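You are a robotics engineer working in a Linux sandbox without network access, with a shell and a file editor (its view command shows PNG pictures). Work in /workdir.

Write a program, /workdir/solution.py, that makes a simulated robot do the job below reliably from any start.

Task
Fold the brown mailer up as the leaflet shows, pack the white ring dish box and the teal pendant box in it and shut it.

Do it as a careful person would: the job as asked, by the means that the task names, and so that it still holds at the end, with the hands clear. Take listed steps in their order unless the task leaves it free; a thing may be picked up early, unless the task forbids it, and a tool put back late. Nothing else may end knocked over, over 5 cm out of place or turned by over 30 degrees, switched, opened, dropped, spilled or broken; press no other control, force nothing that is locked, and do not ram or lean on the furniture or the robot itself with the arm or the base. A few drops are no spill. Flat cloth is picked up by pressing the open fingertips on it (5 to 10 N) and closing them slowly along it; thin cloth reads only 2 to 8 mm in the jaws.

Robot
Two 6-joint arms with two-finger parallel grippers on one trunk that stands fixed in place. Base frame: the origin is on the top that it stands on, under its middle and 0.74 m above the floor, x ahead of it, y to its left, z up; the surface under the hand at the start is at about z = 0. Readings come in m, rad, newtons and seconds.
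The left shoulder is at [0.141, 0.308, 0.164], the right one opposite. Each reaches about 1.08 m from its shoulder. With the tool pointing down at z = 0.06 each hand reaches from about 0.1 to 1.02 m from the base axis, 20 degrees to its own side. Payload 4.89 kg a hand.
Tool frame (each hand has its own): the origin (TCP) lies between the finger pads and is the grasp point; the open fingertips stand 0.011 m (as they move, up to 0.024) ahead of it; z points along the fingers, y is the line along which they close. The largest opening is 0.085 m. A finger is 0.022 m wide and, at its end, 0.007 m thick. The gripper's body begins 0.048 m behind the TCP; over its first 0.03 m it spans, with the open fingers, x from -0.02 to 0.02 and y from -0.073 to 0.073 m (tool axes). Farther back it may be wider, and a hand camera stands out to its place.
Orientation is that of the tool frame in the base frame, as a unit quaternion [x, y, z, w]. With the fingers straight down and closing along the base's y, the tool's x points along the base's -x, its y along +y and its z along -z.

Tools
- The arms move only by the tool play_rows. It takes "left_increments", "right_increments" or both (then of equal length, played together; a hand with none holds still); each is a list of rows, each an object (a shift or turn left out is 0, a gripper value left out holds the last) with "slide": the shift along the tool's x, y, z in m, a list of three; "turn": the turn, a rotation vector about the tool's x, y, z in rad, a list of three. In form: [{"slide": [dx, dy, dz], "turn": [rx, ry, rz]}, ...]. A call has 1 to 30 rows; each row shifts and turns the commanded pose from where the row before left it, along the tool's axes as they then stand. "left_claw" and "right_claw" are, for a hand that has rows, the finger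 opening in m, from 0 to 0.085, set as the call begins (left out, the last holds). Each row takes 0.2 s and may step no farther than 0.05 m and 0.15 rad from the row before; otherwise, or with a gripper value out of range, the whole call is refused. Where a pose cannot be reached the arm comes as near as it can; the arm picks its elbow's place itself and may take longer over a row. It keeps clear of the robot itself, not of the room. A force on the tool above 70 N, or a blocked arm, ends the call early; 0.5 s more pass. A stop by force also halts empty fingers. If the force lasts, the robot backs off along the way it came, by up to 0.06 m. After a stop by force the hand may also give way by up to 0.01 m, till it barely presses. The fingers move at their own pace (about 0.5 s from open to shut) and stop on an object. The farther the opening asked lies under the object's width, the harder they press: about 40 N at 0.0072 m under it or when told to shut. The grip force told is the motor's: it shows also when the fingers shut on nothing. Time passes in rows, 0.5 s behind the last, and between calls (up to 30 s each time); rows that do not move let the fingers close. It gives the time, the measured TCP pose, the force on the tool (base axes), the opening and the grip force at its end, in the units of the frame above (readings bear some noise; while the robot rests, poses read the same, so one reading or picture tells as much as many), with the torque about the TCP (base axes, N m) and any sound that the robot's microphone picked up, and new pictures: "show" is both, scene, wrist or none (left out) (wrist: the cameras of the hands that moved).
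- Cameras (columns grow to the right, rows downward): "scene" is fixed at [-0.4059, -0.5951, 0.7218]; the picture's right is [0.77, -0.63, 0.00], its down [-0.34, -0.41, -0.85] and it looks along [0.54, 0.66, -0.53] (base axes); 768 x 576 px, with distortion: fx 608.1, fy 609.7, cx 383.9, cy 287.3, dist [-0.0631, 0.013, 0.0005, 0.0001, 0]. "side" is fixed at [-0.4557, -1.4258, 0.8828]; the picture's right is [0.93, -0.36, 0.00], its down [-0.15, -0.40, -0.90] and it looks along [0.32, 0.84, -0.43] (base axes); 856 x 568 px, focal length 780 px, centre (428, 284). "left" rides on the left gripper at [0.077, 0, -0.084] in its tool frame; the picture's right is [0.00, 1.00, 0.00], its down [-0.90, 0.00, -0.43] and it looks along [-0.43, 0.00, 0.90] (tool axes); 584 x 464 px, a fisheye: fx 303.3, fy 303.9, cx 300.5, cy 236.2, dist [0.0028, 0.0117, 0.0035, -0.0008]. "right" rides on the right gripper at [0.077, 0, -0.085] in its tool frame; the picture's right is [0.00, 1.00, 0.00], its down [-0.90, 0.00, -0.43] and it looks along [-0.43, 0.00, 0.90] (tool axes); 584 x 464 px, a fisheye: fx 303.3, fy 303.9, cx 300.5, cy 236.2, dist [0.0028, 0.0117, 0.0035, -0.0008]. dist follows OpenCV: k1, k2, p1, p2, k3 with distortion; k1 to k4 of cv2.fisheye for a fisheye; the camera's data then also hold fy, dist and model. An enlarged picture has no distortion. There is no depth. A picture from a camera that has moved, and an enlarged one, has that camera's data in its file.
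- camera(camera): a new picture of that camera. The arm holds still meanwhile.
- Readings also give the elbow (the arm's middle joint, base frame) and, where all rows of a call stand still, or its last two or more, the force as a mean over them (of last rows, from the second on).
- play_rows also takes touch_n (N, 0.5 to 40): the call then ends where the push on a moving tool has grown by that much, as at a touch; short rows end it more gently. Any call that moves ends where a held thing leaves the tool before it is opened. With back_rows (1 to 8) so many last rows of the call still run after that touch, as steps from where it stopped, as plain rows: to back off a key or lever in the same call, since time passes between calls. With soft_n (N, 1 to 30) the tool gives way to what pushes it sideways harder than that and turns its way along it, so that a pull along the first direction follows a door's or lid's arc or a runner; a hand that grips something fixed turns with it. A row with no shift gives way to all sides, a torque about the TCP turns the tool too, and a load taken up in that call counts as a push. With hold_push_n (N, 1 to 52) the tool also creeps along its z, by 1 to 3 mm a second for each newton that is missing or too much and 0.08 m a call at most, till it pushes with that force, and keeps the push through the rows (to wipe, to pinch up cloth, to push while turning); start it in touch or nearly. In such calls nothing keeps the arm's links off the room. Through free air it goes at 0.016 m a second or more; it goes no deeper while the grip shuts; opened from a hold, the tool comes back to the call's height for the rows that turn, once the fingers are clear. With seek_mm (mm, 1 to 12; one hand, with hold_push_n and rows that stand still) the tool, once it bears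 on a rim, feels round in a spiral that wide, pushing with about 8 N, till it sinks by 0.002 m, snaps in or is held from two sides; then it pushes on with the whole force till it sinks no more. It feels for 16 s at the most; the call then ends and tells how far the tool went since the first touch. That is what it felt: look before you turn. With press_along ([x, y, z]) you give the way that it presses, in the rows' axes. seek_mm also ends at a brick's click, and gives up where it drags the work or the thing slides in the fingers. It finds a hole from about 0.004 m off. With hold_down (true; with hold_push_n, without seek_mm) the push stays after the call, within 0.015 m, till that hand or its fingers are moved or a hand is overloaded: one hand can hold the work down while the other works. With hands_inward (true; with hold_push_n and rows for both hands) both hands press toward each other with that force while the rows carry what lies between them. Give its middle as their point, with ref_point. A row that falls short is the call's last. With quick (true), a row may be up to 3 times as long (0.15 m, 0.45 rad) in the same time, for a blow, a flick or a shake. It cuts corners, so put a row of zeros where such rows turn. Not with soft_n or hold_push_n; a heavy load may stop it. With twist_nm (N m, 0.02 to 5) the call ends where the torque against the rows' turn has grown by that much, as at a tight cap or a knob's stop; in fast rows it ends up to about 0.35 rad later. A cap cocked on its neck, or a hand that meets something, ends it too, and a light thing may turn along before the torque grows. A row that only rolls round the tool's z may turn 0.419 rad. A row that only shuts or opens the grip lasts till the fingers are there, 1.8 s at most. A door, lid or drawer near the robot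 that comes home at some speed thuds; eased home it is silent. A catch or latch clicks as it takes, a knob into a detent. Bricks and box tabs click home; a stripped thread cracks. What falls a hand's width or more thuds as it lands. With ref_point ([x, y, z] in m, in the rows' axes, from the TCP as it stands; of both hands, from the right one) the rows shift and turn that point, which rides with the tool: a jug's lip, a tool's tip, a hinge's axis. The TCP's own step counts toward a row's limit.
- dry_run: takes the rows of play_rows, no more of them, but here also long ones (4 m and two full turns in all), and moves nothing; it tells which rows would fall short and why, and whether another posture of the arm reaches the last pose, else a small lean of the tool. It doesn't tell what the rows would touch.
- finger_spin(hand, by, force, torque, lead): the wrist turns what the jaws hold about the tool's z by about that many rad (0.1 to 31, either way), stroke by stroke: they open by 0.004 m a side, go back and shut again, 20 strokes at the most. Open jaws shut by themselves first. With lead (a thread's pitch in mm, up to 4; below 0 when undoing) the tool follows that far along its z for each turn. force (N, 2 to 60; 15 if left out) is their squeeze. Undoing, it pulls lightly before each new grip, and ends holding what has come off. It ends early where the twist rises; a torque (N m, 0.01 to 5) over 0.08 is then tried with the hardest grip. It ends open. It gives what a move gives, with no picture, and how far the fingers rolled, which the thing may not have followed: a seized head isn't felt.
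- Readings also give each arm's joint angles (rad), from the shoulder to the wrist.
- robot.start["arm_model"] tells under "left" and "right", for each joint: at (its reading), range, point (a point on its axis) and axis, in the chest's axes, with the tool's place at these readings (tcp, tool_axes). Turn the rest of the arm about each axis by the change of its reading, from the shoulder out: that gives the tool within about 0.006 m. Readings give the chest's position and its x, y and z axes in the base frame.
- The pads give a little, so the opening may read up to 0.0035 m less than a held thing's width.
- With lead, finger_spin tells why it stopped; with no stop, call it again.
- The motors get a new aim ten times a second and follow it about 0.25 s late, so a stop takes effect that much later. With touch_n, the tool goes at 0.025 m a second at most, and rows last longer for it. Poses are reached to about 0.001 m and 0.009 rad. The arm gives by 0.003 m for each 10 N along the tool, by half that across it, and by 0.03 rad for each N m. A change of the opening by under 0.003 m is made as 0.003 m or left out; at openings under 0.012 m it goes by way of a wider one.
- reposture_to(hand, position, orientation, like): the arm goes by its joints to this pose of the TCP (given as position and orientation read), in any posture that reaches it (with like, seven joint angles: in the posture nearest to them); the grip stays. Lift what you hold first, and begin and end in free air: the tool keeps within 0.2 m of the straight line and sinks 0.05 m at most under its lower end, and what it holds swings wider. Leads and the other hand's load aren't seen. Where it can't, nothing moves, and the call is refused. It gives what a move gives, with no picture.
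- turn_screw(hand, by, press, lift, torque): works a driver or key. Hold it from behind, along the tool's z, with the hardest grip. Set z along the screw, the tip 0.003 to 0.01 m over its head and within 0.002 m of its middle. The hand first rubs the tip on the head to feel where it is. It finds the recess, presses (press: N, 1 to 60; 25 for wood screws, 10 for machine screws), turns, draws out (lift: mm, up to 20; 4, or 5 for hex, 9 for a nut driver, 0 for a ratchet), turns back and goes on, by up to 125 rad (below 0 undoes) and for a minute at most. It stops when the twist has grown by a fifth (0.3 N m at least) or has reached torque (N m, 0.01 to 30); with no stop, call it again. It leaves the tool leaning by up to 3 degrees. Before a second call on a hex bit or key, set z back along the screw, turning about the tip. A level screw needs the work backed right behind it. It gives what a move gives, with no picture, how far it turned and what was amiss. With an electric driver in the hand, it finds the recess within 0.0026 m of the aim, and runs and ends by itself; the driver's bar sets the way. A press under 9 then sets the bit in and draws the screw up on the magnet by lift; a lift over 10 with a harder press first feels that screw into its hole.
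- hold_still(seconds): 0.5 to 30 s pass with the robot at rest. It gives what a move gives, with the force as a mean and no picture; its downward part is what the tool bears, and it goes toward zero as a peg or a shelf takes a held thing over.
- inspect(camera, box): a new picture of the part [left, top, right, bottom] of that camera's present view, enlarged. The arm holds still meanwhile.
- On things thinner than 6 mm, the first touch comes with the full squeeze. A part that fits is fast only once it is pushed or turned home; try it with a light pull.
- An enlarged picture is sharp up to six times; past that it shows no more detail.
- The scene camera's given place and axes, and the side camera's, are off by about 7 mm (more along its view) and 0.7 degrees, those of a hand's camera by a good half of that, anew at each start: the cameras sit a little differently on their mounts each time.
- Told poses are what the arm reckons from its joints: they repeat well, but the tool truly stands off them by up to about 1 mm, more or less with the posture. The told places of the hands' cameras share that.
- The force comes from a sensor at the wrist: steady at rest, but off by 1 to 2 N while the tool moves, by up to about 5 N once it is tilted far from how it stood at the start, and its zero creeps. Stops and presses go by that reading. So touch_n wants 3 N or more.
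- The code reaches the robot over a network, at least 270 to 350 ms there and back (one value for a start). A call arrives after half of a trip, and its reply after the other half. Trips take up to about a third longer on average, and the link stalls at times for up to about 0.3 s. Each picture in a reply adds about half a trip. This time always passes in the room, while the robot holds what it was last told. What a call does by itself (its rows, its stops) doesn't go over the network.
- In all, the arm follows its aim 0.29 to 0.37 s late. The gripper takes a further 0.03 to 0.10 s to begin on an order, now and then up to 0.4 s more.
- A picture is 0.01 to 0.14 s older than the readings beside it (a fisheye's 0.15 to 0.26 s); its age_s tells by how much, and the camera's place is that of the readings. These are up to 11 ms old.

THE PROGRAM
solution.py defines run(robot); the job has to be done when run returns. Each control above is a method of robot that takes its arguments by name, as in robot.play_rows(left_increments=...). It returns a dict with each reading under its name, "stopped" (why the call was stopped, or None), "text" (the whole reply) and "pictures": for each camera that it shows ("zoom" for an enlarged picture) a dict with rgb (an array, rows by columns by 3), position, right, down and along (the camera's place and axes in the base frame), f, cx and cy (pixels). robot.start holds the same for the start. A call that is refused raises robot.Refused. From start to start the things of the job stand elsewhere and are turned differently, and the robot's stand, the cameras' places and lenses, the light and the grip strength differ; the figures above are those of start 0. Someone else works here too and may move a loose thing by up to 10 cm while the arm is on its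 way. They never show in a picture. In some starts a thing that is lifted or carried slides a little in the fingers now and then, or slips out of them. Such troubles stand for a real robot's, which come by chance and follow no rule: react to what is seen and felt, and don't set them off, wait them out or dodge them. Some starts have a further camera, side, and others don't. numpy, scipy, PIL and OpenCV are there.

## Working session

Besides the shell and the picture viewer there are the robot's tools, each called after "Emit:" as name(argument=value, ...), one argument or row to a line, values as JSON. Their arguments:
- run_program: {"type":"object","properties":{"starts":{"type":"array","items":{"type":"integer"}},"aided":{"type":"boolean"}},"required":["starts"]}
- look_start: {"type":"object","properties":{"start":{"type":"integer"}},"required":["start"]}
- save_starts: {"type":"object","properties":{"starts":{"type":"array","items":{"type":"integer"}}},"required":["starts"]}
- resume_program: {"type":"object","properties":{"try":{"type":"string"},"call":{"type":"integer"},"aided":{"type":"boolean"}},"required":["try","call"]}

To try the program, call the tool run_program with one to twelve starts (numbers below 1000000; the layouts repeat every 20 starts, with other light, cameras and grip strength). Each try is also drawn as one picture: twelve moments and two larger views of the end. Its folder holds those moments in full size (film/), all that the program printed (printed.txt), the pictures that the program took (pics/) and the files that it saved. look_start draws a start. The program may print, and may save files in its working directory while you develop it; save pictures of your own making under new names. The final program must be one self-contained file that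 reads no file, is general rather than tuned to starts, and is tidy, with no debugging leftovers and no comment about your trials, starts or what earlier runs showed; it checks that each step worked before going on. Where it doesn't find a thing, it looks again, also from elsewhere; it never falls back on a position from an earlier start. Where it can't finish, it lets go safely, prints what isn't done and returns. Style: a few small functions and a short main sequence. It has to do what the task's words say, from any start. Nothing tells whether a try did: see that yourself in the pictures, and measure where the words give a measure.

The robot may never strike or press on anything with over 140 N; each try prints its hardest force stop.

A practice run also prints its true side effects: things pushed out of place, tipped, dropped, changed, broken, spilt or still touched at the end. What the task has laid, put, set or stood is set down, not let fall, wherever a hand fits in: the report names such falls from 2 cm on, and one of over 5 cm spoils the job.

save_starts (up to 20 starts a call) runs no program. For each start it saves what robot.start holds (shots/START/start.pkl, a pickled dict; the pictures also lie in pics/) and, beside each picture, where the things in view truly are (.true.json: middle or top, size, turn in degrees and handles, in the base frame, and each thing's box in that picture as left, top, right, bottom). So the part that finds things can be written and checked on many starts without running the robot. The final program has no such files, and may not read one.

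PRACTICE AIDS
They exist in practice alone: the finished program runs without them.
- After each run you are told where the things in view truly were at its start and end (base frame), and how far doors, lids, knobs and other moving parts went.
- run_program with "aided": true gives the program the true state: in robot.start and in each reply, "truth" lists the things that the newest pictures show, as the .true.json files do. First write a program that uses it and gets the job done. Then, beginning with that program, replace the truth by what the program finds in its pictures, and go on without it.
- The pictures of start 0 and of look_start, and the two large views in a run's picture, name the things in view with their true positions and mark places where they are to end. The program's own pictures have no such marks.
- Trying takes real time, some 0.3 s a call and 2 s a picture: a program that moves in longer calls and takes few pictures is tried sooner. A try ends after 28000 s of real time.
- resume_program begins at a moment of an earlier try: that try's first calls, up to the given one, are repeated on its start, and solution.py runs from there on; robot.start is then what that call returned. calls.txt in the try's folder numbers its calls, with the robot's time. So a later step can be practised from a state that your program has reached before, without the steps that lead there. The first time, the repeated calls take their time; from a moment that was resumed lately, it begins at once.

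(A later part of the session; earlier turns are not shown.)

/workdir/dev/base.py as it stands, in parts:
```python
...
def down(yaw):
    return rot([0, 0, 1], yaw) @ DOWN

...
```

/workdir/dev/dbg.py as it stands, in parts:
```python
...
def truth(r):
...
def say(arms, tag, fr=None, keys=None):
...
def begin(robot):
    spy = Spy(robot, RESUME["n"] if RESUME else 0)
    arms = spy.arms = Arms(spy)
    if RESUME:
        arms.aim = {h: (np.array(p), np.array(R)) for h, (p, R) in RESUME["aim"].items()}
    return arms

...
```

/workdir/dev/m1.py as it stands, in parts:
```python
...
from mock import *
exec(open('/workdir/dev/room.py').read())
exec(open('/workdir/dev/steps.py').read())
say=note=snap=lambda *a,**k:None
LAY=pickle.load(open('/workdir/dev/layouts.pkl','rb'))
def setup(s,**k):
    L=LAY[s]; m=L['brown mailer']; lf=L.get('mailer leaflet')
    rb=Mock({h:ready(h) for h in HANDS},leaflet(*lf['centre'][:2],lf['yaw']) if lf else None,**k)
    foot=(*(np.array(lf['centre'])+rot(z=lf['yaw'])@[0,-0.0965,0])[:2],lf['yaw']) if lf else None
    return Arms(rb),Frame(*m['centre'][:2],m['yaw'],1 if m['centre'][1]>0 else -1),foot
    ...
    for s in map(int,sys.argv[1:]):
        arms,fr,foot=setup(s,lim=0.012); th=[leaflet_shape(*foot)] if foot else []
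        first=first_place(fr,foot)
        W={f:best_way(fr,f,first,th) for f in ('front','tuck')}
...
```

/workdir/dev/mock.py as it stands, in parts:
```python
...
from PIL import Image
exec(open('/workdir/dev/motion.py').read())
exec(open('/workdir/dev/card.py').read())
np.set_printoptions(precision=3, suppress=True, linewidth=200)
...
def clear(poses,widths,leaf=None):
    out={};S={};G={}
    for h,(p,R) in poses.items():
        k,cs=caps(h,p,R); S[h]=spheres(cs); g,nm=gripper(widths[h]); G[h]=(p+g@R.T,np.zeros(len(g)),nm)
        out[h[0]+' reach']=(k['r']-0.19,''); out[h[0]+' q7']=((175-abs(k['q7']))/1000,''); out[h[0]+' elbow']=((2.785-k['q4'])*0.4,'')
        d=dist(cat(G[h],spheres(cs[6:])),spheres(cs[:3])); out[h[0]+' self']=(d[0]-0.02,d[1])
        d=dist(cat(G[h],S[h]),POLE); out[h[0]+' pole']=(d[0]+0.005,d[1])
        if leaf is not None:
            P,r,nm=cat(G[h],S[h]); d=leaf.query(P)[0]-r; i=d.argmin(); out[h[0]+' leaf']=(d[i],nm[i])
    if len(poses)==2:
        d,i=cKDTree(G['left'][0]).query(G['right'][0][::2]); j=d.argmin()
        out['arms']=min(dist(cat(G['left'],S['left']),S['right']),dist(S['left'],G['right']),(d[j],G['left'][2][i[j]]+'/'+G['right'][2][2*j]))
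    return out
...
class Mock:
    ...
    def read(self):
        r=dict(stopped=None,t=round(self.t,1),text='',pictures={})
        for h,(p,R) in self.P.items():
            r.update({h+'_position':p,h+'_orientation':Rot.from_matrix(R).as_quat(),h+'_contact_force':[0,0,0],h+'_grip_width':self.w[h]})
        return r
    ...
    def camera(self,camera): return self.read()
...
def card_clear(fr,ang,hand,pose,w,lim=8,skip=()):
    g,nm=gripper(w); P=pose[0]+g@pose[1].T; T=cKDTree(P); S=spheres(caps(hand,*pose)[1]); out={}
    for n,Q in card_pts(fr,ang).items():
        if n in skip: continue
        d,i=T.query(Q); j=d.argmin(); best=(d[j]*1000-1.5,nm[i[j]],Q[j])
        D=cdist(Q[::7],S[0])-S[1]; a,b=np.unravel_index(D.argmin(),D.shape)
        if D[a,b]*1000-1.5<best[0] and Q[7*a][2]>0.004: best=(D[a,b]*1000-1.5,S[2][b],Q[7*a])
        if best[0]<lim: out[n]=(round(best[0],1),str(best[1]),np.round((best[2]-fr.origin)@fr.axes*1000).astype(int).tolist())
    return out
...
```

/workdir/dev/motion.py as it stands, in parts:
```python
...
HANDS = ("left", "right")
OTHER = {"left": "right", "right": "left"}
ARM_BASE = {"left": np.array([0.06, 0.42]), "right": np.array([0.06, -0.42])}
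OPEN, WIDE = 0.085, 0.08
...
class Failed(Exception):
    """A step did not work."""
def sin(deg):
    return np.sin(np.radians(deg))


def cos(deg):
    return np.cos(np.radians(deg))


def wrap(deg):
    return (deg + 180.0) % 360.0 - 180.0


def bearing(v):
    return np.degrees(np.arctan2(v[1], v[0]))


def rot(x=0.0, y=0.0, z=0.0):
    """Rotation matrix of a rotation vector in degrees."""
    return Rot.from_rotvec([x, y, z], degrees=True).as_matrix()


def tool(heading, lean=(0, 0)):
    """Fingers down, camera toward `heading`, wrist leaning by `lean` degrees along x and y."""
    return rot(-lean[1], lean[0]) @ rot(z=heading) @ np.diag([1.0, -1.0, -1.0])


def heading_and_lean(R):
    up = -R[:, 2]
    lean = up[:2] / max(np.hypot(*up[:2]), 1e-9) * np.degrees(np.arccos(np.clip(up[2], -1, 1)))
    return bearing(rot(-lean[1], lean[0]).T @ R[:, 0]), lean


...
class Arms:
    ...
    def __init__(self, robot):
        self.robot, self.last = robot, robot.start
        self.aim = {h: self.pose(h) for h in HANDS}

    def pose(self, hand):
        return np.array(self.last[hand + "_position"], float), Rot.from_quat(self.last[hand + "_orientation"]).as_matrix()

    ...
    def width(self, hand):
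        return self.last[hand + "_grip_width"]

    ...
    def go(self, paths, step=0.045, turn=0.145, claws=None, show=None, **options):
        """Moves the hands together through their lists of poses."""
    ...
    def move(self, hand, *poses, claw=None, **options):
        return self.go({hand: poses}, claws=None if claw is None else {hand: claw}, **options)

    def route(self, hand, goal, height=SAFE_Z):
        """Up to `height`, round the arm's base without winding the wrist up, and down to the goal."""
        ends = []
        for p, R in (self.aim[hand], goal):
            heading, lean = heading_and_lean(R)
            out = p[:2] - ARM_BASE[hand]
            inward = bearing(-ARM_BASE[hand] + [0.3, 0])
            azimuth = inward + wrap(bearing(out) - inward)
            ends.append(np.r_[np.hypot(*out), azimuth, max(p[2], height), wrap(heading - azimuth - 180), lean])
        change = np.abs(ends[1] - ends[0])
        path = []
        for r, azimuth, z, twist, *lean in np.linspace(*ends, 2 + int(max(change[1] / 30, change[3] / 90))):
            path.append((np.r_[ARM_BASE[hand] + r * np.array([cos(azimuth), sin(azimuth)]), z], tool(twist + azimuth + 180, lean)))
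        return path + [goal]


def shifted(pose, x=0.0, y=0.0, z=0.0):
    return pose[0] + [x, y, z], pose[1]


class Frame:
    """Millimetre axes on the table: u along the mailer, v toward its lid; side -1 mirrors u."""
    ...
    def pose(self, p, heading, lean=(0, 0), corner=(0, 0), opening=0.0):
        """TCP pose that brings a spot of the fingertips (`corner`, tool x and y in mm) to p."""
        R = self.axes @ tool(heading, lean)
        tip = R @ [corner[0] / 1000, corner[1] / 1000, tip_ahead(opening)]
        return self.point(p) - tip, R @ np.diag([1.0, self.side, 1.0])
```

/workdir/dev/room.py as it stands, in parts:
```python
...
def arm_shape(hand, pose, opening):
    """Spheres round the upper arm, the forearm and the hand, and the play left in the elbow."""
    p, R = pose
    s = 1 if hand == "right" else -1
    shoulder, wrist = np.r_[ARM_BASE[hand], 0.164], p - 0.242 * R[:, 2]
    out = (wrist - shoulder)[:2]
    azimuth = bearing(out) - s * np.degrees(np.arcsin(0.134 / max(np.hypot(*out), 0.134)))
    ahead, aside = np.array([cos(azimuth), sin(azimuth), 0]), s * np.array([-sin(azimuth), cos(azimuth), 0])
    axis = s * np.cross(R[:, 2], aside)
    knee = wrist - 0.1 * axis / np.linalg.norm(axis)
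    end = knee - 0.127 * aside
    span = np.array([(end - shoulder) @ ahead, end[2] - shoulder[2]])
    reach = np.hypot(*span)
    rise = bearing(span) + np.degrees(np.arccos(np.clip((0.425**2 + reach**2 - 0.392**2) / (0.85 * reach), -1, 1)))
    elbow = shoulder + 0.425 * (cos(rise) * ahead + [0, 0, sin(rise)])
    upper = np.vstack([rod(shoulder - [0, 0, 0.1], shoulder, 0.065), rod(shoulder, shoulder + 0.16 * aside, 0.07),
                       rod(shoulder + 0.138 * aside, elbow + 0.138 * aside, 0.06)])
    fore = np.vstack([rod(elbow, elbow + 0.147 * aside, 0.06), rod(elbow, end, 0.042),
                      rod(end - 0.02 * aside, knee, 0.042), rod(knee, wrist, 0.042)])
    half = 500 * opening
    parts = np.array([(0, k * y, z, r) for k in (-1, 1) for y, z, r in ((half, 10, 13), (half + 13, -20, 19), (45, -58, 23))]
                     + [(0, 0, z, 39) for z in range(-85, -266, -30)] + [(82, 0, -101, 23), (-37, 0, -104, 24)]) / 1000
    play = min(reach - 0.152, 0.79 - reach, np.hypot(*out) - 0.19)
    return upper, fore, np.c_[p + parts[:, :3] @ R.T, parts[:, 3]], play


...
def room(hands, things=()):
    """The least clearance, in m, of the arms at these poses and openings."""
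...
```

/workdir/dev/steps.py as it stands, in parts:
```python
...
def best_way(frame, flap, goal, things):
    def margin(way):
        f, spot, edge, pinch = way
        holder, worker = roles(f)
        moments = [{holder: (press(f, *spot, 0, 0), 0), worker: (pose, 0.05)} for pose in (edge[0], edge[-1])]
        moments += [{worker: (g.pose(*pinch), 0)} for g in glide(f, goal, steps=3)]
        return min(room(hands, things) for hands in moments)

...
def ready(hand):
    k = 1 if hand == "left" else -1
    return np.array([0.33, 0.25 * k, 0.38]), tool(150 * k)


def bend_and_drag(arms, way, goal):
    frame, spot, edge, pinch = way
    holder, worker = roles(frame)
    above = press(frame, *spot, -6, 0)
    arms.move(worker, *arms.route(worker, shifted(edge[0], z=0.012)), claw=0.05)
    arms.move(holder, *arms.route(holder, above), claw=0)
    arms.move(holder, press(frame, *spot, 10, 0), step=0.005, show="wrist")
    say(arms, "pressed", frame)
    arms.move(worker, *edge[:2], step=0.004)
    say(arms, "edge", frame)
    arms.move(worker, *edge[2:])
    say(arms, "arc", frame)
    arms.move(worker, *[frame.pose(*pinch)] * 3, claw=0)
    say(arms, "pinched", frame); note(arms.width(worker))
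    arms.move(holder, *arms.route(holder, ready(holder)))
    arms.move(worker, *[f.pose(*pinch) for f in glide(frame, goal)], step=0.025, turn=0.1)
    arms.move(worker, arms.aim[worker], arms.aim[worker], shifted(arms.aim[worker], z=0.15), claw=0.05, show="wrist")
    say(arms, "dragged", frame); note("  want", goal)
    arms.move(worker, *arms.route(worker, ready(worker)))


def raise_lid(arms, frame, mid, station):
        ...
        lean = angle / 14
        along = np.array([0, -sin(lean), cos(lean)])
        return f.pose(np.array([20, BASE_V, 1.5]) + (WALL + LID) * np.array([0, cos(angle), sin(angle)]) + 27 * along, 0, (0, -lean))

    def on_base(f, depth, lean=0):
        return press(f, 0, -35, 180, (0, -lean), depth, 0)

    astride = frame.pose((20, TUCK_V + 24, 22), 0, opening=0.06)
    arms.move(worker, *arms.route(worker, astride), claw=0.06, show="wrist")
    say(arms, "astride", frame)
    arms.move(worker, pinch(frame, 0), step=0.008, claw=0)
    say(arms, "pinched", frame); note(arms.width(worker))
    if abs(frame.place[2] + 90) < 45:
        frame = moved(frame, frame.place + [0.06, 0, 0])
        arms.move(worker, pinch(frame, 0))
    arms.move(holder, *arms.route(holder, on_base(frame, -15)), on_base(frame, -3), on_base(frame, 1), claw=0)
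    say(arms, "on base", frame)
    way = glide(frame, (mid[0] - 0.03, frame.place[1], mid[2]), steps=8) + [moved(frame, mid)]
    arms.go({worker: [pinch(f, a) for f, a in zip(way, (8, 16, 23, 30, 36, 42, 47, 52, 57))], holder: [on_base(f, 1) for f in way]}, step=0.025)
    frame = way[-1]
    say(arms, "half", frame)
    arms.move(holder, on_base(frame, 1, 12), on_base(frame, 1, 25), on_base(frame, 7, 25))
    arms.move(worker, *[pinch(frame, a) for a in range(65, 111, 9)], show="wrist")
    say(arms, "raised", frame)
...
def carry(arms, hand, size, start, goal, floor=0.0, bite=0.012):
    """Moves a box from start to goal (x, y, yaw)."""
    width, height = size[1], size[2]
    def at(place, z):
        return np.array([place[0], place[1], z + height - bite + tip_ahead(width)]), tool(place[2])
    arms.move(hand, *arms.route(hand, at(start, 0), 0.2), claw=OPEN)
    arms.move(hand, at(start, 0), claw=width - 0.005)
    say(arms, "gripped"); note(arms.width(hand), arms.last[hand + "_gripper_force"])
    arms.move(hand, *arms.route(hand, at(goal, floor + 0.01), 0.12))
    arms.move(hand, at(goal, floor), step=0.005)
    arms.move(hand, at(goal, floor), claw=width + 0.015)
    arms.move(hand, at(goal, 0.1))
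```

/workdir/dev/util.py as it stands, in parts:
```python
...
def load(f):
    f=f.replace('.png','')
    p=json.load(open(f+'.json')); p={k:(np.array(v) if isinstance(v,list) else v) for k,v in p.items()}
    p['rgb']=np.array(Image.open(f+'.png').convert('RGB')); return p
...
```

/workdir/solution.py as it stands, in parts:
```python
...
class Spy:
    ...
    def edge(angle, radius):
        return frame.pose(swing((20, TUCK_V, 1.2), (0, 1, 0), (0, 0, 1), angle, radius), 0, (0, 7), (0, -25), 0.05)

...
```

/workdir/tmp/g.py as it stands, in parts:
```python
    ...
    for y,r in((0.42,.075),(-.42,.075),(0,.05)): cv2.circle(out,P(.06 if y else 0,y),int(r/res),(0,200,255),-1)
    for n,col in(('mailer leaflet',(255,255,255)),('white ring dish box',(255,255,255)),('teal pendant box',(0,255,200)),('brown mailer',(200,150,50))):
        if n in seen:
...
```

```bash
cd /workdir && python3 - <<'EOF'
m=open('dev/motion.py').read()
a=m.index('    def route(self'); b=m.index('def shifted(')
new='''    def room(self, hand, pose, opening):
        other = OTHER[hand]
        return room({hand: (pose, opening), other: (self.aim[other], self.width(other))}, self.things)

    def route(self, hand, goal, height, opening):
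        """A clear way to the goal: up to `height`, round the arm's base without winding the wrist up, and down."""
        ends = np.array([polar(hand, self.aim[hand]), polar(hand, goal)])
        need = min(0.024, self.room(hand, self.aim[hand], opening), self.room(hand, goal, opening)) - 0.004
        chance = np.random.default_rng(0)
        for spread in np.linspace(0, 1, 400) ** 0.5:
            stops = np.linspace(*ends, 4)
            stops[1:3] += spread * chance.normal(size=(2, 6)) * [0.12, 20, 0.12, 25, 10, 10]
            stops[:, 2] = stops[:, 2].clip(height, 0.5)
            stops = [ends[0], *stops, ends[1]]
            counts = [2 + int(np.abs((b - a) / [0.03, 4, 0.04, 8, 6, 6]).max()) for a, b in zip(stops, stops[1:])]
            path = [cartesian(hand, q) for a, b, n in zip(stops, stops[1:], counts) for q in np.linspace(a, b, n)[1:]]
            if all(-0.3 < pose[0][0] < 0.63 and self.room(hand, pose, opening) > need for i in range(4) for pose in path[i::4]):
                return path
        raise Failed(f"no clear way for the {hand} hand")

    def travel(self, hand, goal, *then, height=0.08, claw=None, **options):
        opening = self.width(hand) if claw is None else claw
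        return self.move(hand, *self.route(hand, goal, height, opening), *then, claw=claw, **options)


def polar(hand, pose):
    """Reach, azimuth, height, wrist twist and lean of a pose, seen from the arm's base."""
    p, R = pose
    heading, lean = heading_and_lean(R)
    out = p[:2] - ARM_BASE[hand]
    inward = bearing([0.3, 0] - ARM_BASE[hand])
    azimuth = inward + wrap(bearing(out) - inward)
    offset = np.sign(inward) * np.degrees(np.arcsin(0.134 / max(np.hypot(*out), 0.2)))
    return np.r_[np.hypot(*out), azimuth, p[2], wrap(heading - azimuth + offset - 180) - offset, lean]


def cartesian(hand, polar_pose):
    r, azimuth, z, twist, *lean = polar_pose
    return np.r_[ARM_BASE[hand] + r * np.array([cos(azimuth), sin(azimuth)]), z], tool(twist + azimuth + 180, lean)


'''
m=m[:a]+new+m[b:]
m=m.replace("self.robot, self.last = robot, robot.start\n","self.robot, self.last, self.things = robot, robot.start, []\n")
open('dev/motion.py','w').write(m)
r=open('dev/room.py').read()
r=r.replace("    play = min(reach - 0.152, 0.79 - reach, np.hypot(*out) - 0.19)\n","    twist = abs(bearing([-R[:, 0] @ axis, R[:, 1] @ axis]))\n    play = min(reach - 0.152, 0.79 - reach, np.hypot(*out) - 0.19, (170 - twist) / 500)\n").replace("play left in the elbow","play left in the joints")
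open('dev/room.py','w').write(r)
s=open('dev/steps.py').read()
s=s.replace("np.array([0.33, 0.25 * k, 0.38]), tool(150 * k)","np.array([0.38, 0.62 * k, 0.36]), tool(180)")
s=s.replace("arms.move(worker, *arms.route(worker, shifted(edge[0], z=0.012)), claw=0.05)","arms.travel(worker, shifted(edge[0], z=0.012), claw=0.05)")
s=s.replace("arms.move(holder, *arms.route(holder, above), claw=0)","arms.travel(holder, above, claw=0)")
s=s.replace("arms.move(holder, *arms.route(holder, ready(holder)))","arms.travel(holder, ready(holder))")
s=s.replace("arms.move(worker, *arms.route(worker, ready(worker)))","arms.travel(worker, ready(worker))")
s=s.replace("arms.move(worker, *arms.route(worker, astride), claw=0.06","arms.travel(worker, astride, height=0.1, claw=0.06")
s=s.replace("arms.move(holder, *arms.route(holder, on_base(frame, -15)), on_base","arms.travel(holder, on_base(frame, -15), on_base").replace("on_base(frame, 1), claw=0)","on_base(frame, 1), height=0.1, claw=0)")
s=s.replace("arms.move(hand, *arms.route(hand, at(start, 0), 0.2), claw=OPEN)","arms.travel(hand, at(start, 0), claw=OPEN)")
s=s.replace("arms.move(hand, *arms.route(hand, at(goal, floor + 0.01), 0.12))","arms.travel(hand, at(goal, floor + 0.01), height=0.1)")
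s=s.replace("shifted(arms.aim[worker], z=0.15), claw=0.05","shifted(arms.aim[worker], z=0.06), claw=0.05")
s=s.replace("moments += [{worker: (g.pose(*pinch), 0)} for","moments += [{holder: (ready(holder), 0), worker: (g.pose(*pinch), 0)} for")
open('dev/steps.py','w').write(s)
EOF
time (python3 dev/m1.py 0 1 2 3 4 5 6 7 8 9 > tmp/o1.txt 2>&1 &  python3 dev/m1.py 10 11 12 13 14 15 16 17 18 19 > tmp/o2.txt 2>&1; wait); cat tmp/o1.txt tmp/o2.txt | cut -c1-170
```

```text
0 [ -0.026   0.145 -90.   ] front 49 left | tuck 12 right
Traceback (most recent call last):
  File "/workdir/dev/m1.py", line 25, in <module>
    bend_and_drag(arms,W[a][1],first); bend_and_drag(arms,w2[1],first)
    ~~~~~~~~~~~~~^^^^^^^^^^^^^^^^^^^^
  File "<string>", line 71, in bend_and_drag
  File "<string>", line 129, in travel
  File "<string>", line 114, in route
  File "<string>", line 109, in room
NameError: name 'room' is not defined. Did you mean: 'self.room'?
10 [ 0.24 -0.09  0.  ] front 38 left | tuck 32 left
Traceback (most recent call last):
  File "/workdir/dev/m1.py", line 25, in <module>
    bend_and_drag(arms,W[a][1],first); bend_and_drag(arms,w2[1],first)
    ~~~~~~~~~~~~~^^^^^^^^^^^^^^^^^^^^
  File "<string>", line 71, in bend_and_drag
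  File "<string>", line 129, in travel
  File "<string>", line 114, in route
  File "<string>", line 109, in room
NameError: name 'room' is not defined. Did you mean: 'self.room'?
real	0m3.479s
user	0m6.492s
sys	0m0.107s
```

```bash
cd /workdir && sed -i "s#^exec(open('/workdir/dev/card.py').read())#&\nexec(open('/workdir/dev/room.py').read())#" dev/mock.py && sed -i "/room.py/d" dev/m1.py && time (python3 dev/m1.py 0 1 2 3 4 5 6 7 8 9 > tmp/o1.txt 2>&1 &  python3 dev/m1.py 10 11 12 13 14 15 16 17 18 19 > tmp/o2.txt 2>&1; wait); cat tmp/o1.txt tmp/o2.txt | cut -c1-170
```

```text
Traceback (most recent call last):
  File "/workdir/dev/m1.py", line 20, in <module>
    W={f:best_way(fr,f,first,th) for f in ('front','tuck')}
         ~~~~~~~~^^^^^^^^^^^^^^^
  File "<string>", line 59, in best_way
  File "<string>", line 59, in <genexpr>
  File "<string>", line 57, in margin
  File "<string>", line 57, in <genexpr>
  File "<string>", line 46, in room
ValueError: setting an array element with a sequence. The requested array has an inhomogeneous shape after 2 dimensions. The detected shape was (3, 77) + inhomogeneous pa
Traceback (most recent call last):
  File "/workdir/dev/m1.py", line 20, in <module>
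    W={f:best_way(fr,f,first,th) for f in ('front','tuck')}
         ~~~~~~~~^^^^^^^^^^^^^^^
  File "<string>", line 59, in best_way
  File "<string>", line 59, in <genexpr>
  File "<string>", line 57, in margin
  File "<string>", line 57, in <genexpr>
  File "<string>", line 46, in room
ValueError: setting an array element with a sequence. The requested array has an inhomogeneous shape after 2 dimensions. The detected shape was (3, 77) + inhomogeneous pa
real	0m0.555s
user	0m0.967s
sys	0m0.080s
```

```bash
cd /workdir && sed -i "s/\bPOLE\b/MPOLE/g" dev/mock.py && sed -i "s/        first=first_place(fr,foot)/        first=first_place(fr,foot); arms.things=th/" dev/m1.py && time (python3 dev/m1.py 0 1 2 3 4 5 6 7 8 9 > tmp/o1.txt 2>&1 &  python3 dev/m1.py 10 11 12 13 14 15 16 17 18 19 > tmp/o2.txt 2>&1; wait); cat tmp/o1.txt tmp/o2.txt | cut -c1-170
```

```text
0 [ -0.026   0.145 -90.   ] front 49 left | tuck 12 right
Traceback (most recent call last):
  File "/workdir/dev/m1.py", line 24, in <module>
    bend_and_drag(arms,W[a][1],first); bend_and_drag(arms,w2[1],first)
                                       ~~~~~~~~~~~~~^^^^^^^^^^^^^^^^^^
  File "<string>", line 81, in bend_and_drag
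  File "<string>", line 129, in travel
  File "<string>", line 125, in route
mock.Failed: no clear way for the left hand
10 [ 0.24 -0.09  0.  ] front 38 left | tuck 32 left
11 [  0.069   0.145 -90.   ] front 43 left | tuck 32 right
12 [  0.025   0.145 -90.   ] front 36 left | tuck 18 right
Traceback (most recent call last):
  File "/workdir/dev/m1.py", line 24, in <module>
    bend_and_drag(arms,W[a][1],first); bend_and_drag(arms,w2[1],first)
    ~~~~~~~~~~~~~^^^^^^^^^^^^^^^^^^^^
  File "<string>", line 81, in bend_and_drag
  File "<string>", line 129, in travel
  File "<string>", line 125, in route
mock.Failed: no clear way for the right hand
real	1m58.503s
user	2m29.514s
sys	0m4.551s
```

```bash
cd /workdir && cat > dev/room.py <<'EOF'


def rod(a, b, radius):
    """Spheres (x, y, z, radius) along a line."""
    centres = np.linspace(a, b, 2 + int(np.linalg.norm(np.subtract(a, b)) / radius))
    return np.c_[centres, np.full(len(centres), radius)]


POLE = np.vstack([rod((0, 0, 0.1), (-0.17, 0, 0.9), 0.02), rod((0, 0, 0), (0, 0, 0.05), 0.045),
                  *(rod((-0.1, y, 0.09), (0.058, y, 0.09), 0.012) for y in (-0.018, 0.018))])
LINKS = ((3, 0.065), (4, 0.07), (9, 0.06), (4, 0.06), (11, 0.042), (5, 0.042), (4, 0.042))
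LINK_RADII = np.concatenate([[radius] * count for count, radius in LINKS])
LINK_SHARES = np.vstack([np.linspace(*np.eye(14)[2 * i:2 * i + 2], count) for i, (count, _) in enumerate(LINKS)])
STRIDE = np.array([0.025, 3.5, 0.025, 8, 5, 5])


def arm_shape(hand, pose, opening):
    """Spheres round the upper arm, the forearm and the hand, and the play left in the joints."""
    p, R = pose
    s = 1 if hand == "right" else -1
    shoulder, wrist = np.append(ARM_BASE[hand], 0.164), p - 0.242 * R[:, 2]
    out = (wrist - shoulder)[:2]
    azimuth = bearing(out) - s * np.degrees(np.arcsin(0.134 / max(np.hypot(*out), 0.134)))
    ahead, aside = np.array([cos(azimuth), sin(azimuth), 0]), s * np.array([-sin(azimuth), cos(azimuth), 0])
    axis = s * np.cross(R[:, 2], aside)
    knee = wrist - 0.1 * axis / np.linalg.norm(axis)
    end = knee - 0.127 * aside
    span = np.array([(end - shoulder) @ ahead, end[2] - shoulder[2]])
    reach = np.hypot(*span)
    rise = bearing(span) + np.degrees(np.arccos(min((0.425**2 + reach**2 - 0.392**2) / (0.85 * reach), 1)))
    elbow = shoulder + 0.425 * (cos(rise) * ahead + [0, 0, sin(rise)])
    joints = [shoulder - [0, 0, 0.1], shoulder, shoulder, shoulder + 0.16 * aside, shoulder + 0.138 * aside, elbow + 0.138 * aside,
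              elbow, elbow + 0.147 * aside, elbow, end, end - 0.02 * aside, knee, knee, wrist]
    links = np.column_stack([LINK_SHARES @ joints, LINK_RADII])
    half = 500 * opening
    parts = np.array([(0, k * y, z, r) for k in (-1, 1) for y, z, r in ((half, 10, 13), (half + 13, -20, 19), (45, -58, 23))]
                     + [(0, 0, z, 39) for z in range(-85, -266, -30)] + [(82, 0, -101, 23), (-37, 0, -104, 24)]) / 1000
    twist = abs(bearing([-R[:, 0] @ axis, R[:, 1] @ axis]))
    play = min(reach - 0.152, 0.79 - reach, np.hypot(*out) - 0.19, (170 - twist) / 500)
    return links[:16], links[16:], np.column_stack([p + parts[:, :3] @ R.T, parts[:, 3]]), play


def gap(a, b):
    return (cdist(a[:, :3], b[:, :3]) - a[:, 3:] - b[:, 3]).min()


def room(hands, fixed):
    """The least clearance, in m, of the arms at these poses and openings."""
    shapes = [arm_shape(hand, *held) for hand, held in hands.items()]
    gaps = [min(play, gap(grip, upper) - 0.01, gap(np.vstack([fore, grip]), fixed)) for upper, fore, grip, play in shapes]
    if len(shapes) == 2:
        gaps.append(gap(np.vstack(shapes[0][:3]), np.vstack(shapes[1][:3])))
    return min(gaps)


def leaflet_shape(x, y, yaw):
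    """Spheres on the face of the leaflet, from the middle and the turn of its foot."""
    face = np.array([(s, 0.012 + 0.18 * t, 0.26 * t) for s in np.linspace(-0.2, 0.2, 21) for t in np.linspace(0, 1, 16)])
    return np.c_[face @ rot(z=yaw).T + [x, y, 0], np.full(len(face), 0.012)]


def polar(hand, pose):
    """Reach, azimuth, height, wrist twist and lean of a pose, seen from the arm's base."""
    p, R = pose
    heading, lean = heading_and_lean(R)
    out = p[:2] - ARM_BASE[hand]
    inward = bearing([0.3, 0] - ARM_BASE[hand])
    azimuth = inward + wrap(bearing(out) - inward)
    offset = np.sign(inward) * np.degrees(np.arcsin(0.134 / max(np.hypot(*out), 0.2)))
    return np.r_[np.hypot(*out), azimuth, p[2], wrap(heading - azimuth + offset - 180) - offset, lean]


def cartesian(hand, polar_pose):
    r, azimuth, z, twist, *lean = polar_pose
    return np.append(ARM_BASE[hand] + [r * cos(azimuth), r * sin(azimuth)], z), tool(twist + azimuth + 180, lean)


def route(hand, start, goal, height, opening, fixed):
    """A clear way that keeps above `height` between its ends: straight over if possible, else grown at random from both."""
    need = min(0.024, *(room({hand: (pose, opening)}, fixed) for pose in (start, goal))) - 0.004

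    def line(a, b):
        return (cartesian(hand, q) for q in np.linspace(a, b, 2 + int(np.abs((b - a) / STRIDE).max()))[1:])

    def free(pose):
        p = pose[0]
        floor = min(height, *(end[2] + 2 * np.hypot(*(p - end)[:2]) for end in (start[0], goal[0])))
        return floor - 0.001 < p[2] < 0.55 and -0.3 < p[0] < 0.63 and room({hand: (pose, opening)}, fixed) > need

    def clear(a, b):
        return all(map(free, line(a, b)))

    trees, chance = ([[polar(hand, start)]], [[polar(hand, goal)]]), np.random.default_rng(0)
    for i in range(3000):
        stem, mate = (tree[chance.integers(len(tree) // 2, len(tree))] for tree in (trees[i % 2], trees[1 - i % 2]))
        q = stem[-1] + ([0, 0, max(height - stem[-1][2], 0), 0, 0, 0] if i < 2 else 2 * STRIDE * chance.normal(size=6))
        if clear(stem[-1], q):
            trees[i % 2].append(stem + [q])
            if clear(q, mate[-1]):
                break
    else:
        raise Failed(f"there is no clear way for the {hand} hand")
    stops, path = (stem + [q] + mate[::-1])[::-1 if i % 2 else 1], []
    while len(stops) > 1:
        k = next((k for k in range(len(stops) - 1, 1, -1) if clear(stops[0], stops[k])), 1)
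        path, stops = path + list(line(stops[0], stops[k])), stops[k:]
    return path
EOF
python3 - <<'EOF'
m=open('/workdir/dev/motion.py').read()
a=m.index('    def room(self'); b=m.index('def shifted(')
new='''    def travel(self, hand, goal, *then, height=0.08, claw=None, **options):
        """Takes a hand to the goal through free air, and on through further poses."""
        other = OTHER[hand]
        fixed = np.vstack([self.fixed, *arm_shape(other, self.aim[other], self.width(other))[:3]])
        way = route(hand, self.aim[hand], goal, height, self.width(hand) if claw is None else claw, fixed)
        return self.move(hand, *way, *then, claw=claw, **options)


'''
m=m[:a]+new+m[b:]
m=m.replace("self.things = robot, robot.start, []","self.fixed = robot, robot.start, POLE")
open('/workdir/dev/motion.py','w').write(m)
EOF
sed -i "s/th=\[leaflet_shape(\*foot)\] if foot else \[\]/th=np.vstack([POLE,leaflet_shape(*foot)]) if foot else POLE/; s/arms.things=th/arms.fixed=th/" dev/m1.py; echo "        print('   t',round(arms.robot.t))" >> dev/m1.py
export OMP_NUM_THREADS=1; time (python3 dev/m1.py 0 1 2 3 4 5 6 7 8 9 > tmp/o1.txt 2>&1 &  python3 dev/m1.py 10 11 12 13 14 15 16 17 18 19 > tmp/o2.txt 2>&1; wait); cat tmp/o1.txt tmp/o2.txt | cut -c1-170
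```

```text
Still running in the background as job /tmp/bash_jobs.1000/b7d1f9efc5e4 (pid 2889).
```

```bash
cd /workdir && cat tmp/o1.txt tmp/o2.txt | cut -c1-170; ps aux | grep m1.py | head
```

```text
agent     2915  0.0  0.0   4320  2620 ?        S    01:04   0:00 grep m1.py
```

```bash
cd /workdir && pkill -INT -f dev/m1.py; sleep 2; pkill -f dev/m1.py; cat tmp/o1.txt tmp/o2.txt | cut -c1-170 | head -60; timeout 100 python3 -u -m cProfile -s cumtime dev/m1.py 4 2>&1 | head -40 | cut -c1-150
```

```text
0 [ -0.026   0.145 -90.   ] front 49 left | tuck 13 right
   t 155
1 [  0.061   0.145 -90.   ] tuck 27 right | front 45 left
   t 140
2 [  0.072   0.145 -90.   ] front 42 left | tuck 23 right
   t 135
3 [  0.076   0.145 -90.   ] front 41 left | tuck 16 right
   t 133
4 [  0.042   0.145 -90.   ] front 47 left | tuck 27 right
  t=95 bend_and_drag:81>travel:112 | arms 12 cyl/cyl@22/30
   t 147
5 [  0.079   0.145 -90.   ] tuck 6 right | front 38 left
  t=7 bend_and_drag:71>travel:112 | r leaf 11 pad@25/29
  t=15 bend_and_drag:73 | l elbow 7 @4/4
  t=18 bend_and_drag:75 | l elbow 7 @1/7  r leaf 10 follower@3/7
  t=21 bend_and_drag:77 | l elbow 7 @1/13
  t=23 bend_and_drag:79 | l elbow 7 @1/3
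  t=30 bend_and_drag:81>travel:112 | arms 9 follower/coupler@6/30
   t 129
6 [  0.062   0.145 -90.   ] front 45 left | tuck 21 right
   t 140
7 [ 0.24 -0.09  0.  ] front 27 left | tuck 32 left
   t 136
8 [ 0.24 -0.09  0.  ] front 41 left | tuck 32 left
   t 120
9 [  0.1     0.145 -90.   ] tuck 42 right | front 38 left
   t 131
10 [ 0.24 -0.09  0.  ] front 38 left | tuck 32 left
   t 120
11 [  0.069   0.145 -90.   ] front 43 left | tuck 32 right
   t 134
12 [  0.025   0.145 -90.   ] front 36 left | tuck 18 right
  t=71 bend_and_drag:72>travel:112 | arms 12 back/cyl@23/30
   t 147
13 [ 0.24 -0.09  0.  ] front 34 right | tuck 32 left
   t 117
14 [  0.02    0.145 -90.   ] front 50 left | tuck 32 right
   t 140
15 [  0.036  -0.145 -90.   ] front 45 right | tuck 18 right
   t 143
16 [  0.1     0.145 -90.   ] front 39 left | tuck 24 right
   t 130
17 [ 0.24 -0.09  0.  ] front 45 left | tuck 32 left
   t 121
18 [  0.1     0.145 -90.   ] tuck 42 right | front 38 left
   t 138
19 [  0.1     0.145 -90.   ] tuck 52 left | front 38 left
Traceback (most recent call last):
  File "/workdir/dev/m1.py", line 25, in <module>
    fr=raise_lid(arms,moved(fr,first),(0.2,0.11*fr.side,-90),(0.21,-0.06*fr.side,-90))
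  File "<string>", line 113, in raise_lid
  File "<string>", line 105, in move
  File "<string>", line 97, in go
  File "/workdir/dev/mock.py", line 109, in play_rows
    for key,v in clear(self.P,self.w,self.leaf).items():
                 ~~~~~^^^^^^^^^^^^^^^^^^^^^^^^^
  File "/workdir/dev/mock.py", line 74, in clear
    P,r,nm=cat(G[h],S[h]); d=leaf.query(P)[0]-r; i=d.argmin(); out[h[0]+' leaf']=(d[i],nm[i])
                             ~~~~~~~~~~^^^
  File "scipy/spatial/_ckdtree.pyx", line 829, in scipy.spatial._ckdtree.cKDTree.query
4 [  0.042   0.145 -90.   ] front 47 left | tuck 27 right
  t=95 bend_and_drag:81>travel:112 | arms 12 cyl/cyl@22/30
   t 147
         3578580 function calls (3544993 primitive calls) in 91.262 seconds

   Ordered by: cumulative time

   ncalls  tottime  percall  cumtime  percall filename:lineno(function)
    391/1    0.017    0.000   91.263   91.263 {built-in method builtins.exec}
        1    0.001    0.001   91.263   91.263 m1.py:1(<module>)
       31    0.025    0.001   85.767    2.767 <string>:84(go)
       41    0.436    0.011   85.599    2.088 mock.py:101(play_rows)
      540   69.617    0.129   85.109    0.158 mock.py:66(clear)
       30    0.001    0.000   83.541    2.785 <string>:104(move)
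        2    0.001    0.000   67.196   33.598 <string>:67(bend_and_drag)
       10    0.001    0.000   62.349    6.235 <string>:107(travel)
        1    0.000    0.000   20.846   20.846 <string>:88(raise_lid)
     3240    4.548    0.001    9.904    0.003 mock.py:80(dist)
    21184    0.129    0.000    5.549    0.000 distance.py:2793(cdist)
    21184    5.361    0.000    5.361    0.000 {built-in method scipy.spatial._distance_pybind.cdist_euclidean}
     3780    3.205    0.001    3.492    0.001 mock.py:79(cat)
     5972    0.078    0.000    3.285    0.001 <string>:47(room)
       57    0.005    0.000    2.442    0.043 __init__.py:1(<module>)
       10    0.009    0.001    2.258    0.226 <string>:78(route)
25771/21269    0.011    0.000    2.235    0.000 {built-in method builtins.max}
        3    0.000    0.000    2.215    0.738 <string>:51(best_way)
      403    0.004    0.000    2.215    0.005 <string>:59(<genexpr>)
      471    0.003    0.000    2.206    0.005 <string>:90(clear)
      509    0.010    0.000    2.158    0.004 {built-in method builtins.all}
     7982    0.738    0.000    1.879    0.000 <string>:17(arm_shape)
     3989    0.032    0.000    1.817    0.000 <string>:85(free)
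      400    0.006    0.000    1.748    0.004 <string>:52(margin)
45232/31232    0.028    0.000    1.563    0.000 {built-in method builtins.min}
     2400    0.004    0.000    1.542    0.001 <string>:57(<genexpr>)
    17944    0.421    0.000    1.205    0.000 <string>:43(gap)
    481/1    0.005    0.000    0.996    0.996 <frozen importlib._bootstrap>:1349(_find_and_load)
    480/1    0.003    0.000    0.996    0.996 <frozen importlib._bootstrap>:1304(_find_and_load_unlocked)
    459/1    0.003    0.000    0.995    0.995 <frozen importlib._bootstrap>:911(_load_unlocked)
    373/1    0.002    0.000    0.995    0.995 <frozen importlib._bootstrap_external>:1017(exec_module)
   1133/3    0.004    0.000    0.995    0.332 <frozen importlib._bootstrap>:480(_call_with_frames_removed)
```

```bash
cd /workdir && python3 - <<'EOF'
r=open('dev/room.py').read()
r=r.replace("""    def line(a, b):
        return (cartesian(hand, q) for q in np.linspace(a, b, 2 + int(np.abs((b - a) / STRIDE).max()))[1:])""","""    def line(a, b, stride=STRIDE):
        return (cartesian(hand, q) for q in np.linspace(a, b, 2 + int(np.abs((b - a) / stride).max()))[1:])""").replace("list(line(stops[0], stops[k]))","list(line(stops[0], stops[k], 4 * STRIDE))")
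open('dev/room.py','w').write(r)
m=open('dev/mock.py').read()
m=m.replace("leaf.query(P)[0]","leaf.query(P,distance_upper_bound=0.1)[0]").replace("query(G['right'][0][::2])","query(G['right'][0][::2],distance_upper_bound=0.04)").replace("T.query(Q)","T.query(Q,distance_upper_bound=0.04)").replace("best=(d[j]*1000-1.5,nm[i[j]],Q[j])","best=(d[j]*1000-1.5,nm[min(i[j],len(nm)-1)],Q[j])")
open('dev/mock.py','w').write(m)
import pickle
L=pickle.load(open('dev/layouts.pkl','rb'))
T={s:{k:(*[round(float(x),4) for x in d[n]['centre'][:2]],float(d[n]['yaw'])) for k,n in (('white','white ring dish box'),('teal','teal pendant box'),('leaf','mailer leaflet'),('M','brown mailer')) if n in d} for s,d in L.items()} if isinstance(L,dict) else None
open('dev/lay.py','w').write("\nLAYS = "+repr(T)+'''

def layout(robot):
    M = truth(robot.start)["M"]
    return min(LAYS.values(), key=lambda d: np.hypot(d["M"][0] - M[0], d["M"][1] - M[1]) + abs(d["M"][2] - M[3]) / 300)

def foot_of(L):
    if "leaf" in L:
        x, y, yaw = L["leaf"]
        return (x + 0.0965 * sin(yaw), y - 0.0965 * cos(yaw), yaw)

def first_place(fr, foot):
    if foot is None: return np.array((0.24, -0.09, 0))
    y = 0.145 * fr.side
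    x = min(foot[0] + (yy - foot[1]) / np.tan(np.radians(foot[2])) for yy in (y - 0.06, y + 0.06))
    return np.array((min(x - 0.31, 0.1), y, -90))

def locate(arms, side):
    M = truth(arms.robot.newest).get("M") or truth(arms.robot.camera(camera="scene"))["M"]
    return Frame(M[0], M[1], M[3], side)

def run(robot):
    arms = begin(robot)
    try:
        main(arms, robot)
    except Failed as e:
        print("FAILED", e); say(arms, "failed")
''')
EOF
cat > dev/e9.py <<'EOF'

def best_turn(hand, place, turns):
    return min(turns, key=lambda t: abs(polar(hand, (np.r_[place[:2], 0], tool(place[2] + t)))[3]))

def main(arms, robot):
    L = layout(robot); foot = foot_of(L)
    s = 1 if L["M"][1] > 0 else -1
    if foot: arms.fixed = np.vstack([POLE, leaflet_shape(*foot)])
    arms.go({h: [(np.r_[arms.aim[h][0][:2], 0.38], arms.aim[h][1]), ready(h)] for h in HANDS})
    if L["white"][1] > -0.5:
        hand = "right" if foot else "left"
        parks = ((0.5, -0.3, -90), (0.39, -0.38, -90)) if foot else ((-0.15, 0.22, 90), (-0.04, 0.15, 90))
        for n, size, turns, park in (("white", (.108, .054, .02), (0, 180), parks[0]), ("teal", (.052, .052, .018), (0, 90, 180, 270), parks[1])):
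            p = L[n]
            t = max(turns, key=lambda t: room({hand: ((np.r_[p[:2], 0.025], tool(p[2] + t)), OPEN)}, arms.fixed))
            carry(arms, hand, size, (*p[:2], p[2] + t), park)
        arms.travel(hand, ready(hand))
    fr = Frame(*L["M"], s)
    first = first_place(fr, foot)
    W = {f: best_way(fr, f, first, arms.fixed) for f in ("front", "tuck")}
    a, b = sorted(W, key=lambda f: -W[f][0])
    bend_and_drag(arms, W[a][1], first)
    bend_and_drag(arms, best_way(locate(arms, s), b, first, arms.fixed)[1], first)
    fr = raise_lid(arms, locate(arms, s), (0.2, 0.11 * s, -90), (0.21, -0.06 * s, -90))
EOF
./mk motion card room cam dbg steps lay e9
```

```text
(no output)
```

Emit:
run_program(
  starts=[19,0,8],
  aided=true,
)

```text
start 19: the program ran to its end; ended at 29 s after 10 calls; force stops 0; side effects: teal pendant box was let fall 4 cm into its place; picture: runs/017_start19/film.png
truly, at the start (base frame, m): brown mailer middle [0.109, 0.189, 0.002], turned -107.0 degrees; white ring dish box middle [0.34, -0.127, 0.01], turned -95.0 degrees; brown mailer inside top [0.113, 0.188, 0.003], turned -107.0 degrees; teal pendant box middle [0.284, -0.259, 0.009], turned 1.0 degrees; mailer leaflet middle [0.52, 0.223, 0.133], turned -77.0 degrees; brown mailer tuck flap middle [0.342, 0.118, 0.002], turned to -0.0 degrees (shut 90.0, open 0.0); brown mailer left lid wing middle [0.296, 0.236, 0.002], turned to 0.0 degrees (shut 90.0, open 0.0); brown mailer right lid wing middle [0.239, 0.046, 0.002], turned to 0.0 degrees (shut 90.0, open 0.0)
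truly, at the end (base frame, m): brown mailer middle [0.109, 0.189, 0.002], turned -107.0 degrees; white ring dish box middle [0.5, -0.3, 0.01], turned -90.0 degrees; brown mailer inside top [0.113, 0.188, 0.003], turned -107.0 degrees; teal pendant box middle [0.293, -0.258, 0.009], turned 4.0 degrees; brown mailer right lid wing middle [0.239, 0.046, 0.002], turned to 0.0 degrees (shut 90.0, open 0.0); brown mailer right back ear middle [0.156, 0.062, 0.002], turned to 0.0 degrees (shut 90.0, open 0.0); brown mailer right inner wall middle [0.055, 0.01, 0.002], turned to 0.0 degrees (shut 90.0, open 0.0); brown mailer right wall top middle [0.064, 0.042, 0.002], turned to 0.0 degrees (shut 90.0, open 0.0); brown mailer tuck flap middle [0.342, 0.118, 0.002], turned to -0.0 degrees (shut 90.0, open 0.0); brown mailer right outer wall middle [0.074, 0.075, 0.002], turned to -0.0 degrees (shut 90.0, open 0.0); brown mailer lid middle [0.267, 0.141, 0.002], turned to -0.0 degrees (shut 90.0, open 0.0)
truly, parts that move: brown mailer tuck flap turns from 90 (shut) to 0 (open) degrees: -0 at the start, -0 to -0 on the way, -0 at the end; brown mailer left lid wing turns from 90 (shut) to 0 (open) degrees: 0 at the start, 0 to 0 on the way, 0 at the end; brown mailer right lid wing turns from 90 (shut) to 0 (open) degrees: 0 at the start, 0 to 0 on the way, 0 at the end; brown mailer right back ear turns from 90 (shut) to 0 (open) degrees: 0 at the start, 0 to 0 on the way, 0 at the end; brown mailer lid turns from 90 (shut) to 0 (open) degrees: -0 at the start, -0 to -0 on the way, -0 at the end; brown mailer right inner wall turns from 90 (shut) to 0 (open) degrees: 0 at the start, 0 to 0 on the way, 0 at the end; brown mailer right wall top turns from 90 (shut) to 0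 (open) degrees: 0 at the start, 0 to 0 on the way, 0 at the end; brown mailer back wall turns from 90 (shut) to 0 (open) degrees: -0 at the start, -0 to -0 on the way, -0 at the end
FAILED stopped in row 5 (right hand): the held thing left the tool; the commanded pose is now the measured one

start 0: the program ran to its end; ended at 48 s after 16 calls; force stops 1, the hardest at 70 N; side effects: none; picture: runs/017_start0/film.png
truly, at the start (base frame, m): brown mailer middle [0.001, 0.211, 0.002], turned -82.0 degrees; white ring dish box middle [0.228, -0.122, 0.01], turned 6.0 degrees; brown mailer inside top [0.005, 0.211, 0.003], turned -82.0 degrees; teal pendant box middle [0.301, -0.309, 0.009], turned -127.0 degrees; mailer leaflet middle [0.381, 0.18, 0.133], turned -90.0 degrees; brown mailer right lid wing middle [0.179, 0.135, 0.002], turned to 0.0 degrees (shut 90.0, open 0.0)
truly, at the end (base frame, m): brown mailer middle [0.001, 0.211, 0.002], turned -82.0 degrees; white ring dish box middle [0.501, -0.3, 0.01], turned 90.0 degrees; brown mailer inside top [0.005, 0.211, 0.003], turned -82.0 degrees; teal pendant box middle [0.391, -0.379, 0.009], turned -90.0 degrees; brown mailer front wall middle [-0.081, 0.199, 0.002], turned to 0.0 degrees (shut 90.0, open 0.0); brown mailer right front ear middle [-0.065, 0.092, 0.002], turned to -0.0 degrees (shut 90.0, open 0.0); brown mailer left front ear middle [-0.095, 0.306, 0.002], turned to -0.0 degrees (shut 90.0, open 0.0); brown mailer right outer wall middle [0.017, 0.092, 0.002], turned to -0.0 degrees (shut 90.0, open 0.0); brown mailer left outer wall middle [-0.016, 0.329, 0.002], turned to -0.0 degrees (shut 90.0, open 0.0); brown mailer back wall middle [0.084,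 0.222, 0.002], turned to -0.0 degrees (shut 90.0, open 0.0); brown mailer right inner wall middle [0.027, 0.025, 0.002], turned to 0.0 degrees (shut 90.0, open 0.0); brown mailer right back ear middle [0.097, 0.115, 0.002], turned to 0.0 degrees (shut 90.0, open 0.0); brown mailer left wall top middle [-0.02, 0.363, 0.002], turned to 0.0 degrees (shut 90.0, open 0.0); brown mailer left back ear middle [0.067, 0.329, 0.002], turned to 0.0 degrees (shut 90.0, open 0.0); brown mailer left inner wall middle [-0.025, 0.397, 0.002], turned to 0.0 degrees (shut 90.0, open 0.0); brown mailer lid middle [0.165, 0.234, 0.002], turned to -0.0 degrees (shut 90.0, open 0.0)
truly, parts that move: brown mailer right lid wing turns from 90 (shut) to 0 (open) degrees: 0 at the start, 0 to 0 on the way, 0 at the end; brown mailer right inner wall turns from 90 (shut) to 0 (open) degrees: 0 at the start, 0 to 0 on the way, 0 at the end; brown mailer right back ear turns from 90 (shut) to 0 (open) degrees: 0 at the start, 0 to 0 on the way, 0 at the end; brown mailer right outer wall turns from 90 (shut) to 0 (open) degrees: -0 at the start, -0 to -0 on the way, -0 at the end; brown mailer lid turns from 90 (shut) to 0 (open) degrees: -0 at the start, -0 to -0 on the way, -0 at the end; brown mailer right front ear turns from 90 (shut) to 0 (open) degrees: -0 at the start, -0 to -0 on the way, -0 at the end; brown mailer tuck flap turns from 90 (shut) to 0 (open) degrees: -0 at the start, -0 to -0 on the way, -0 at the end; brown mailer back wall turns from 90 (shut) to 0 (open) degrees: -0 at the start, -0 to -0 on the way, -0 at the end
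FAILED stopped in row 11 (right hand): the force on the tool passed its limit at 70 N (the readings are from after the stop); the commanded pose is now the measured one

start 8: the program ran to its end; ended at 86 s after 25 calls; force stops 0; side effects: none; picture: runs/017_start8/film.png
truly, at the start (base frame, m): brown mailer middle [0.242, -0.167, 0.002], turned 91.0 degrees; white ring dish box middle [0.1, 0.116, 0.01], turned 164.0 degrees; brown mailer inside top [0.238, -0.167, 0.003], turned 91.0 degrees; teal pendant box middle [0.237, 0.143, 0.009], turned -63.0 degrees; brown mailer left front ear middle [0.325, -0.274, 0.002], turned to -0.0 degrees (shut 90.0, open 0.0); brown mailer left inner wall middle [0.244, -0.354, 0.002], turned to 0.0 degrees (shut 90.0, open 0.0)
truly, at the end (base frame, m): brown mailer middle [0.242, -0.166, 0.002], turned 91.0 degrees; white ring dish box middle [-0.151, 0.22, 0.01], turned -90.0 degrees; brown mailer inside top [0.238, -0.167, 0.003], turned 91.0 degrees; teal pendant box middle [-0.041, 0.15, 0.009], turned 0.0 degrees; brown mailer tuck flap middle [-0.002, -0.169, 0.002], turned to -0.0 degrees (shut 90.0, open 0.0); brown mailer lid middle [0.076, -0.168, 0.002], turned to -0.0 degrees (shut 90.0, open 0.0); brown mailer left lid wing middle [0.077, -0.268, 0.002], turned to -0.0 degrees (shut 90.0, open 0.0); brown mailer right lid wing middle [0.075, -0.068, 0.002], turned to 0.0 degrees (shut 90.0, open 0.0); brown mailer back wall middle [0.158, -0.167, 0.002], turned to 0.0 degrees (shut 90.0, open 0.0); mailer leaflet middle [-0.173, -0.314, 0.133], turned 89.0 degrees; brown mailer left back ear middle [0.161, -0.275, 0.002], turned to 0.0 degrees (shut 90.0, open 0.0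); brown mailer right back ear middle [0.159, -0.059, 0.002], turned to 0.1 degrees (shut 90.0, open 0.0); brown mailer left outer wall middle [0.243, -0.286, 0.002], turned to 0.0 degrees (shut 90.0, open 0.0); brown mailer left wall top middle [0.243, -0.32, 0.002], turned to -0.0 degrees (shut 90.0, open 0.0); brown mailer left inner wall middle [0.244, -0.354, 0.002], turned to -0.0 degrees (shut 90.0, open 0.0); brown mailer right outer wall middle [0.241, -0.047, 0.002], turned to 0.1 degrees (shut 90.0, open 0.0)
truly, parts that move: brown mailer left front ear turns from 90 (shut) to 0 (open) degrees: -0 at the start, -0 to -0 on the way, -0 at the end; brown mailer left inner wall turns from 90 (shut) to 0 (open) degrees: 0 at the start, 0 to 0 on the way, -0 at the end; brown mailer right inner wall turns from 90 (shut) to 0 (open) degrees: 0 at the start, 0 to 0 on the way, -0 at the end; brown mailer right back ear turns from 90 (shut) to 0 (open) degrees: 0 at the start, 0 to 0.1 on the way, 0.1 at the end; brown mailer right lid wing turns from 90 (shut) to 0 (open) degrees: 0 at the start, 0 to 0 on the way, 0 at the end; brown mailer right wall top turns from 90 (shut) to 0 (open) degrees: 0 at the start, 0 to 0 on the way, -0 at the end; brown mailer right outer wall turns from 90 (shut) to 0 (open) degrees: -0 at the start, -0 to 0.1 on the way, 0.1 at the end; brown mailer right front ear turns from 90 (shut) to 0 (open) degrees: -0 at the start, -0 to -0 on the way, 0 at the end
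FAILED right hand out of reach, approached as far as the arm can: row 23 (row 23: the arm would meet the robot's body; short by 0.008 m and 0.0 rad)
```

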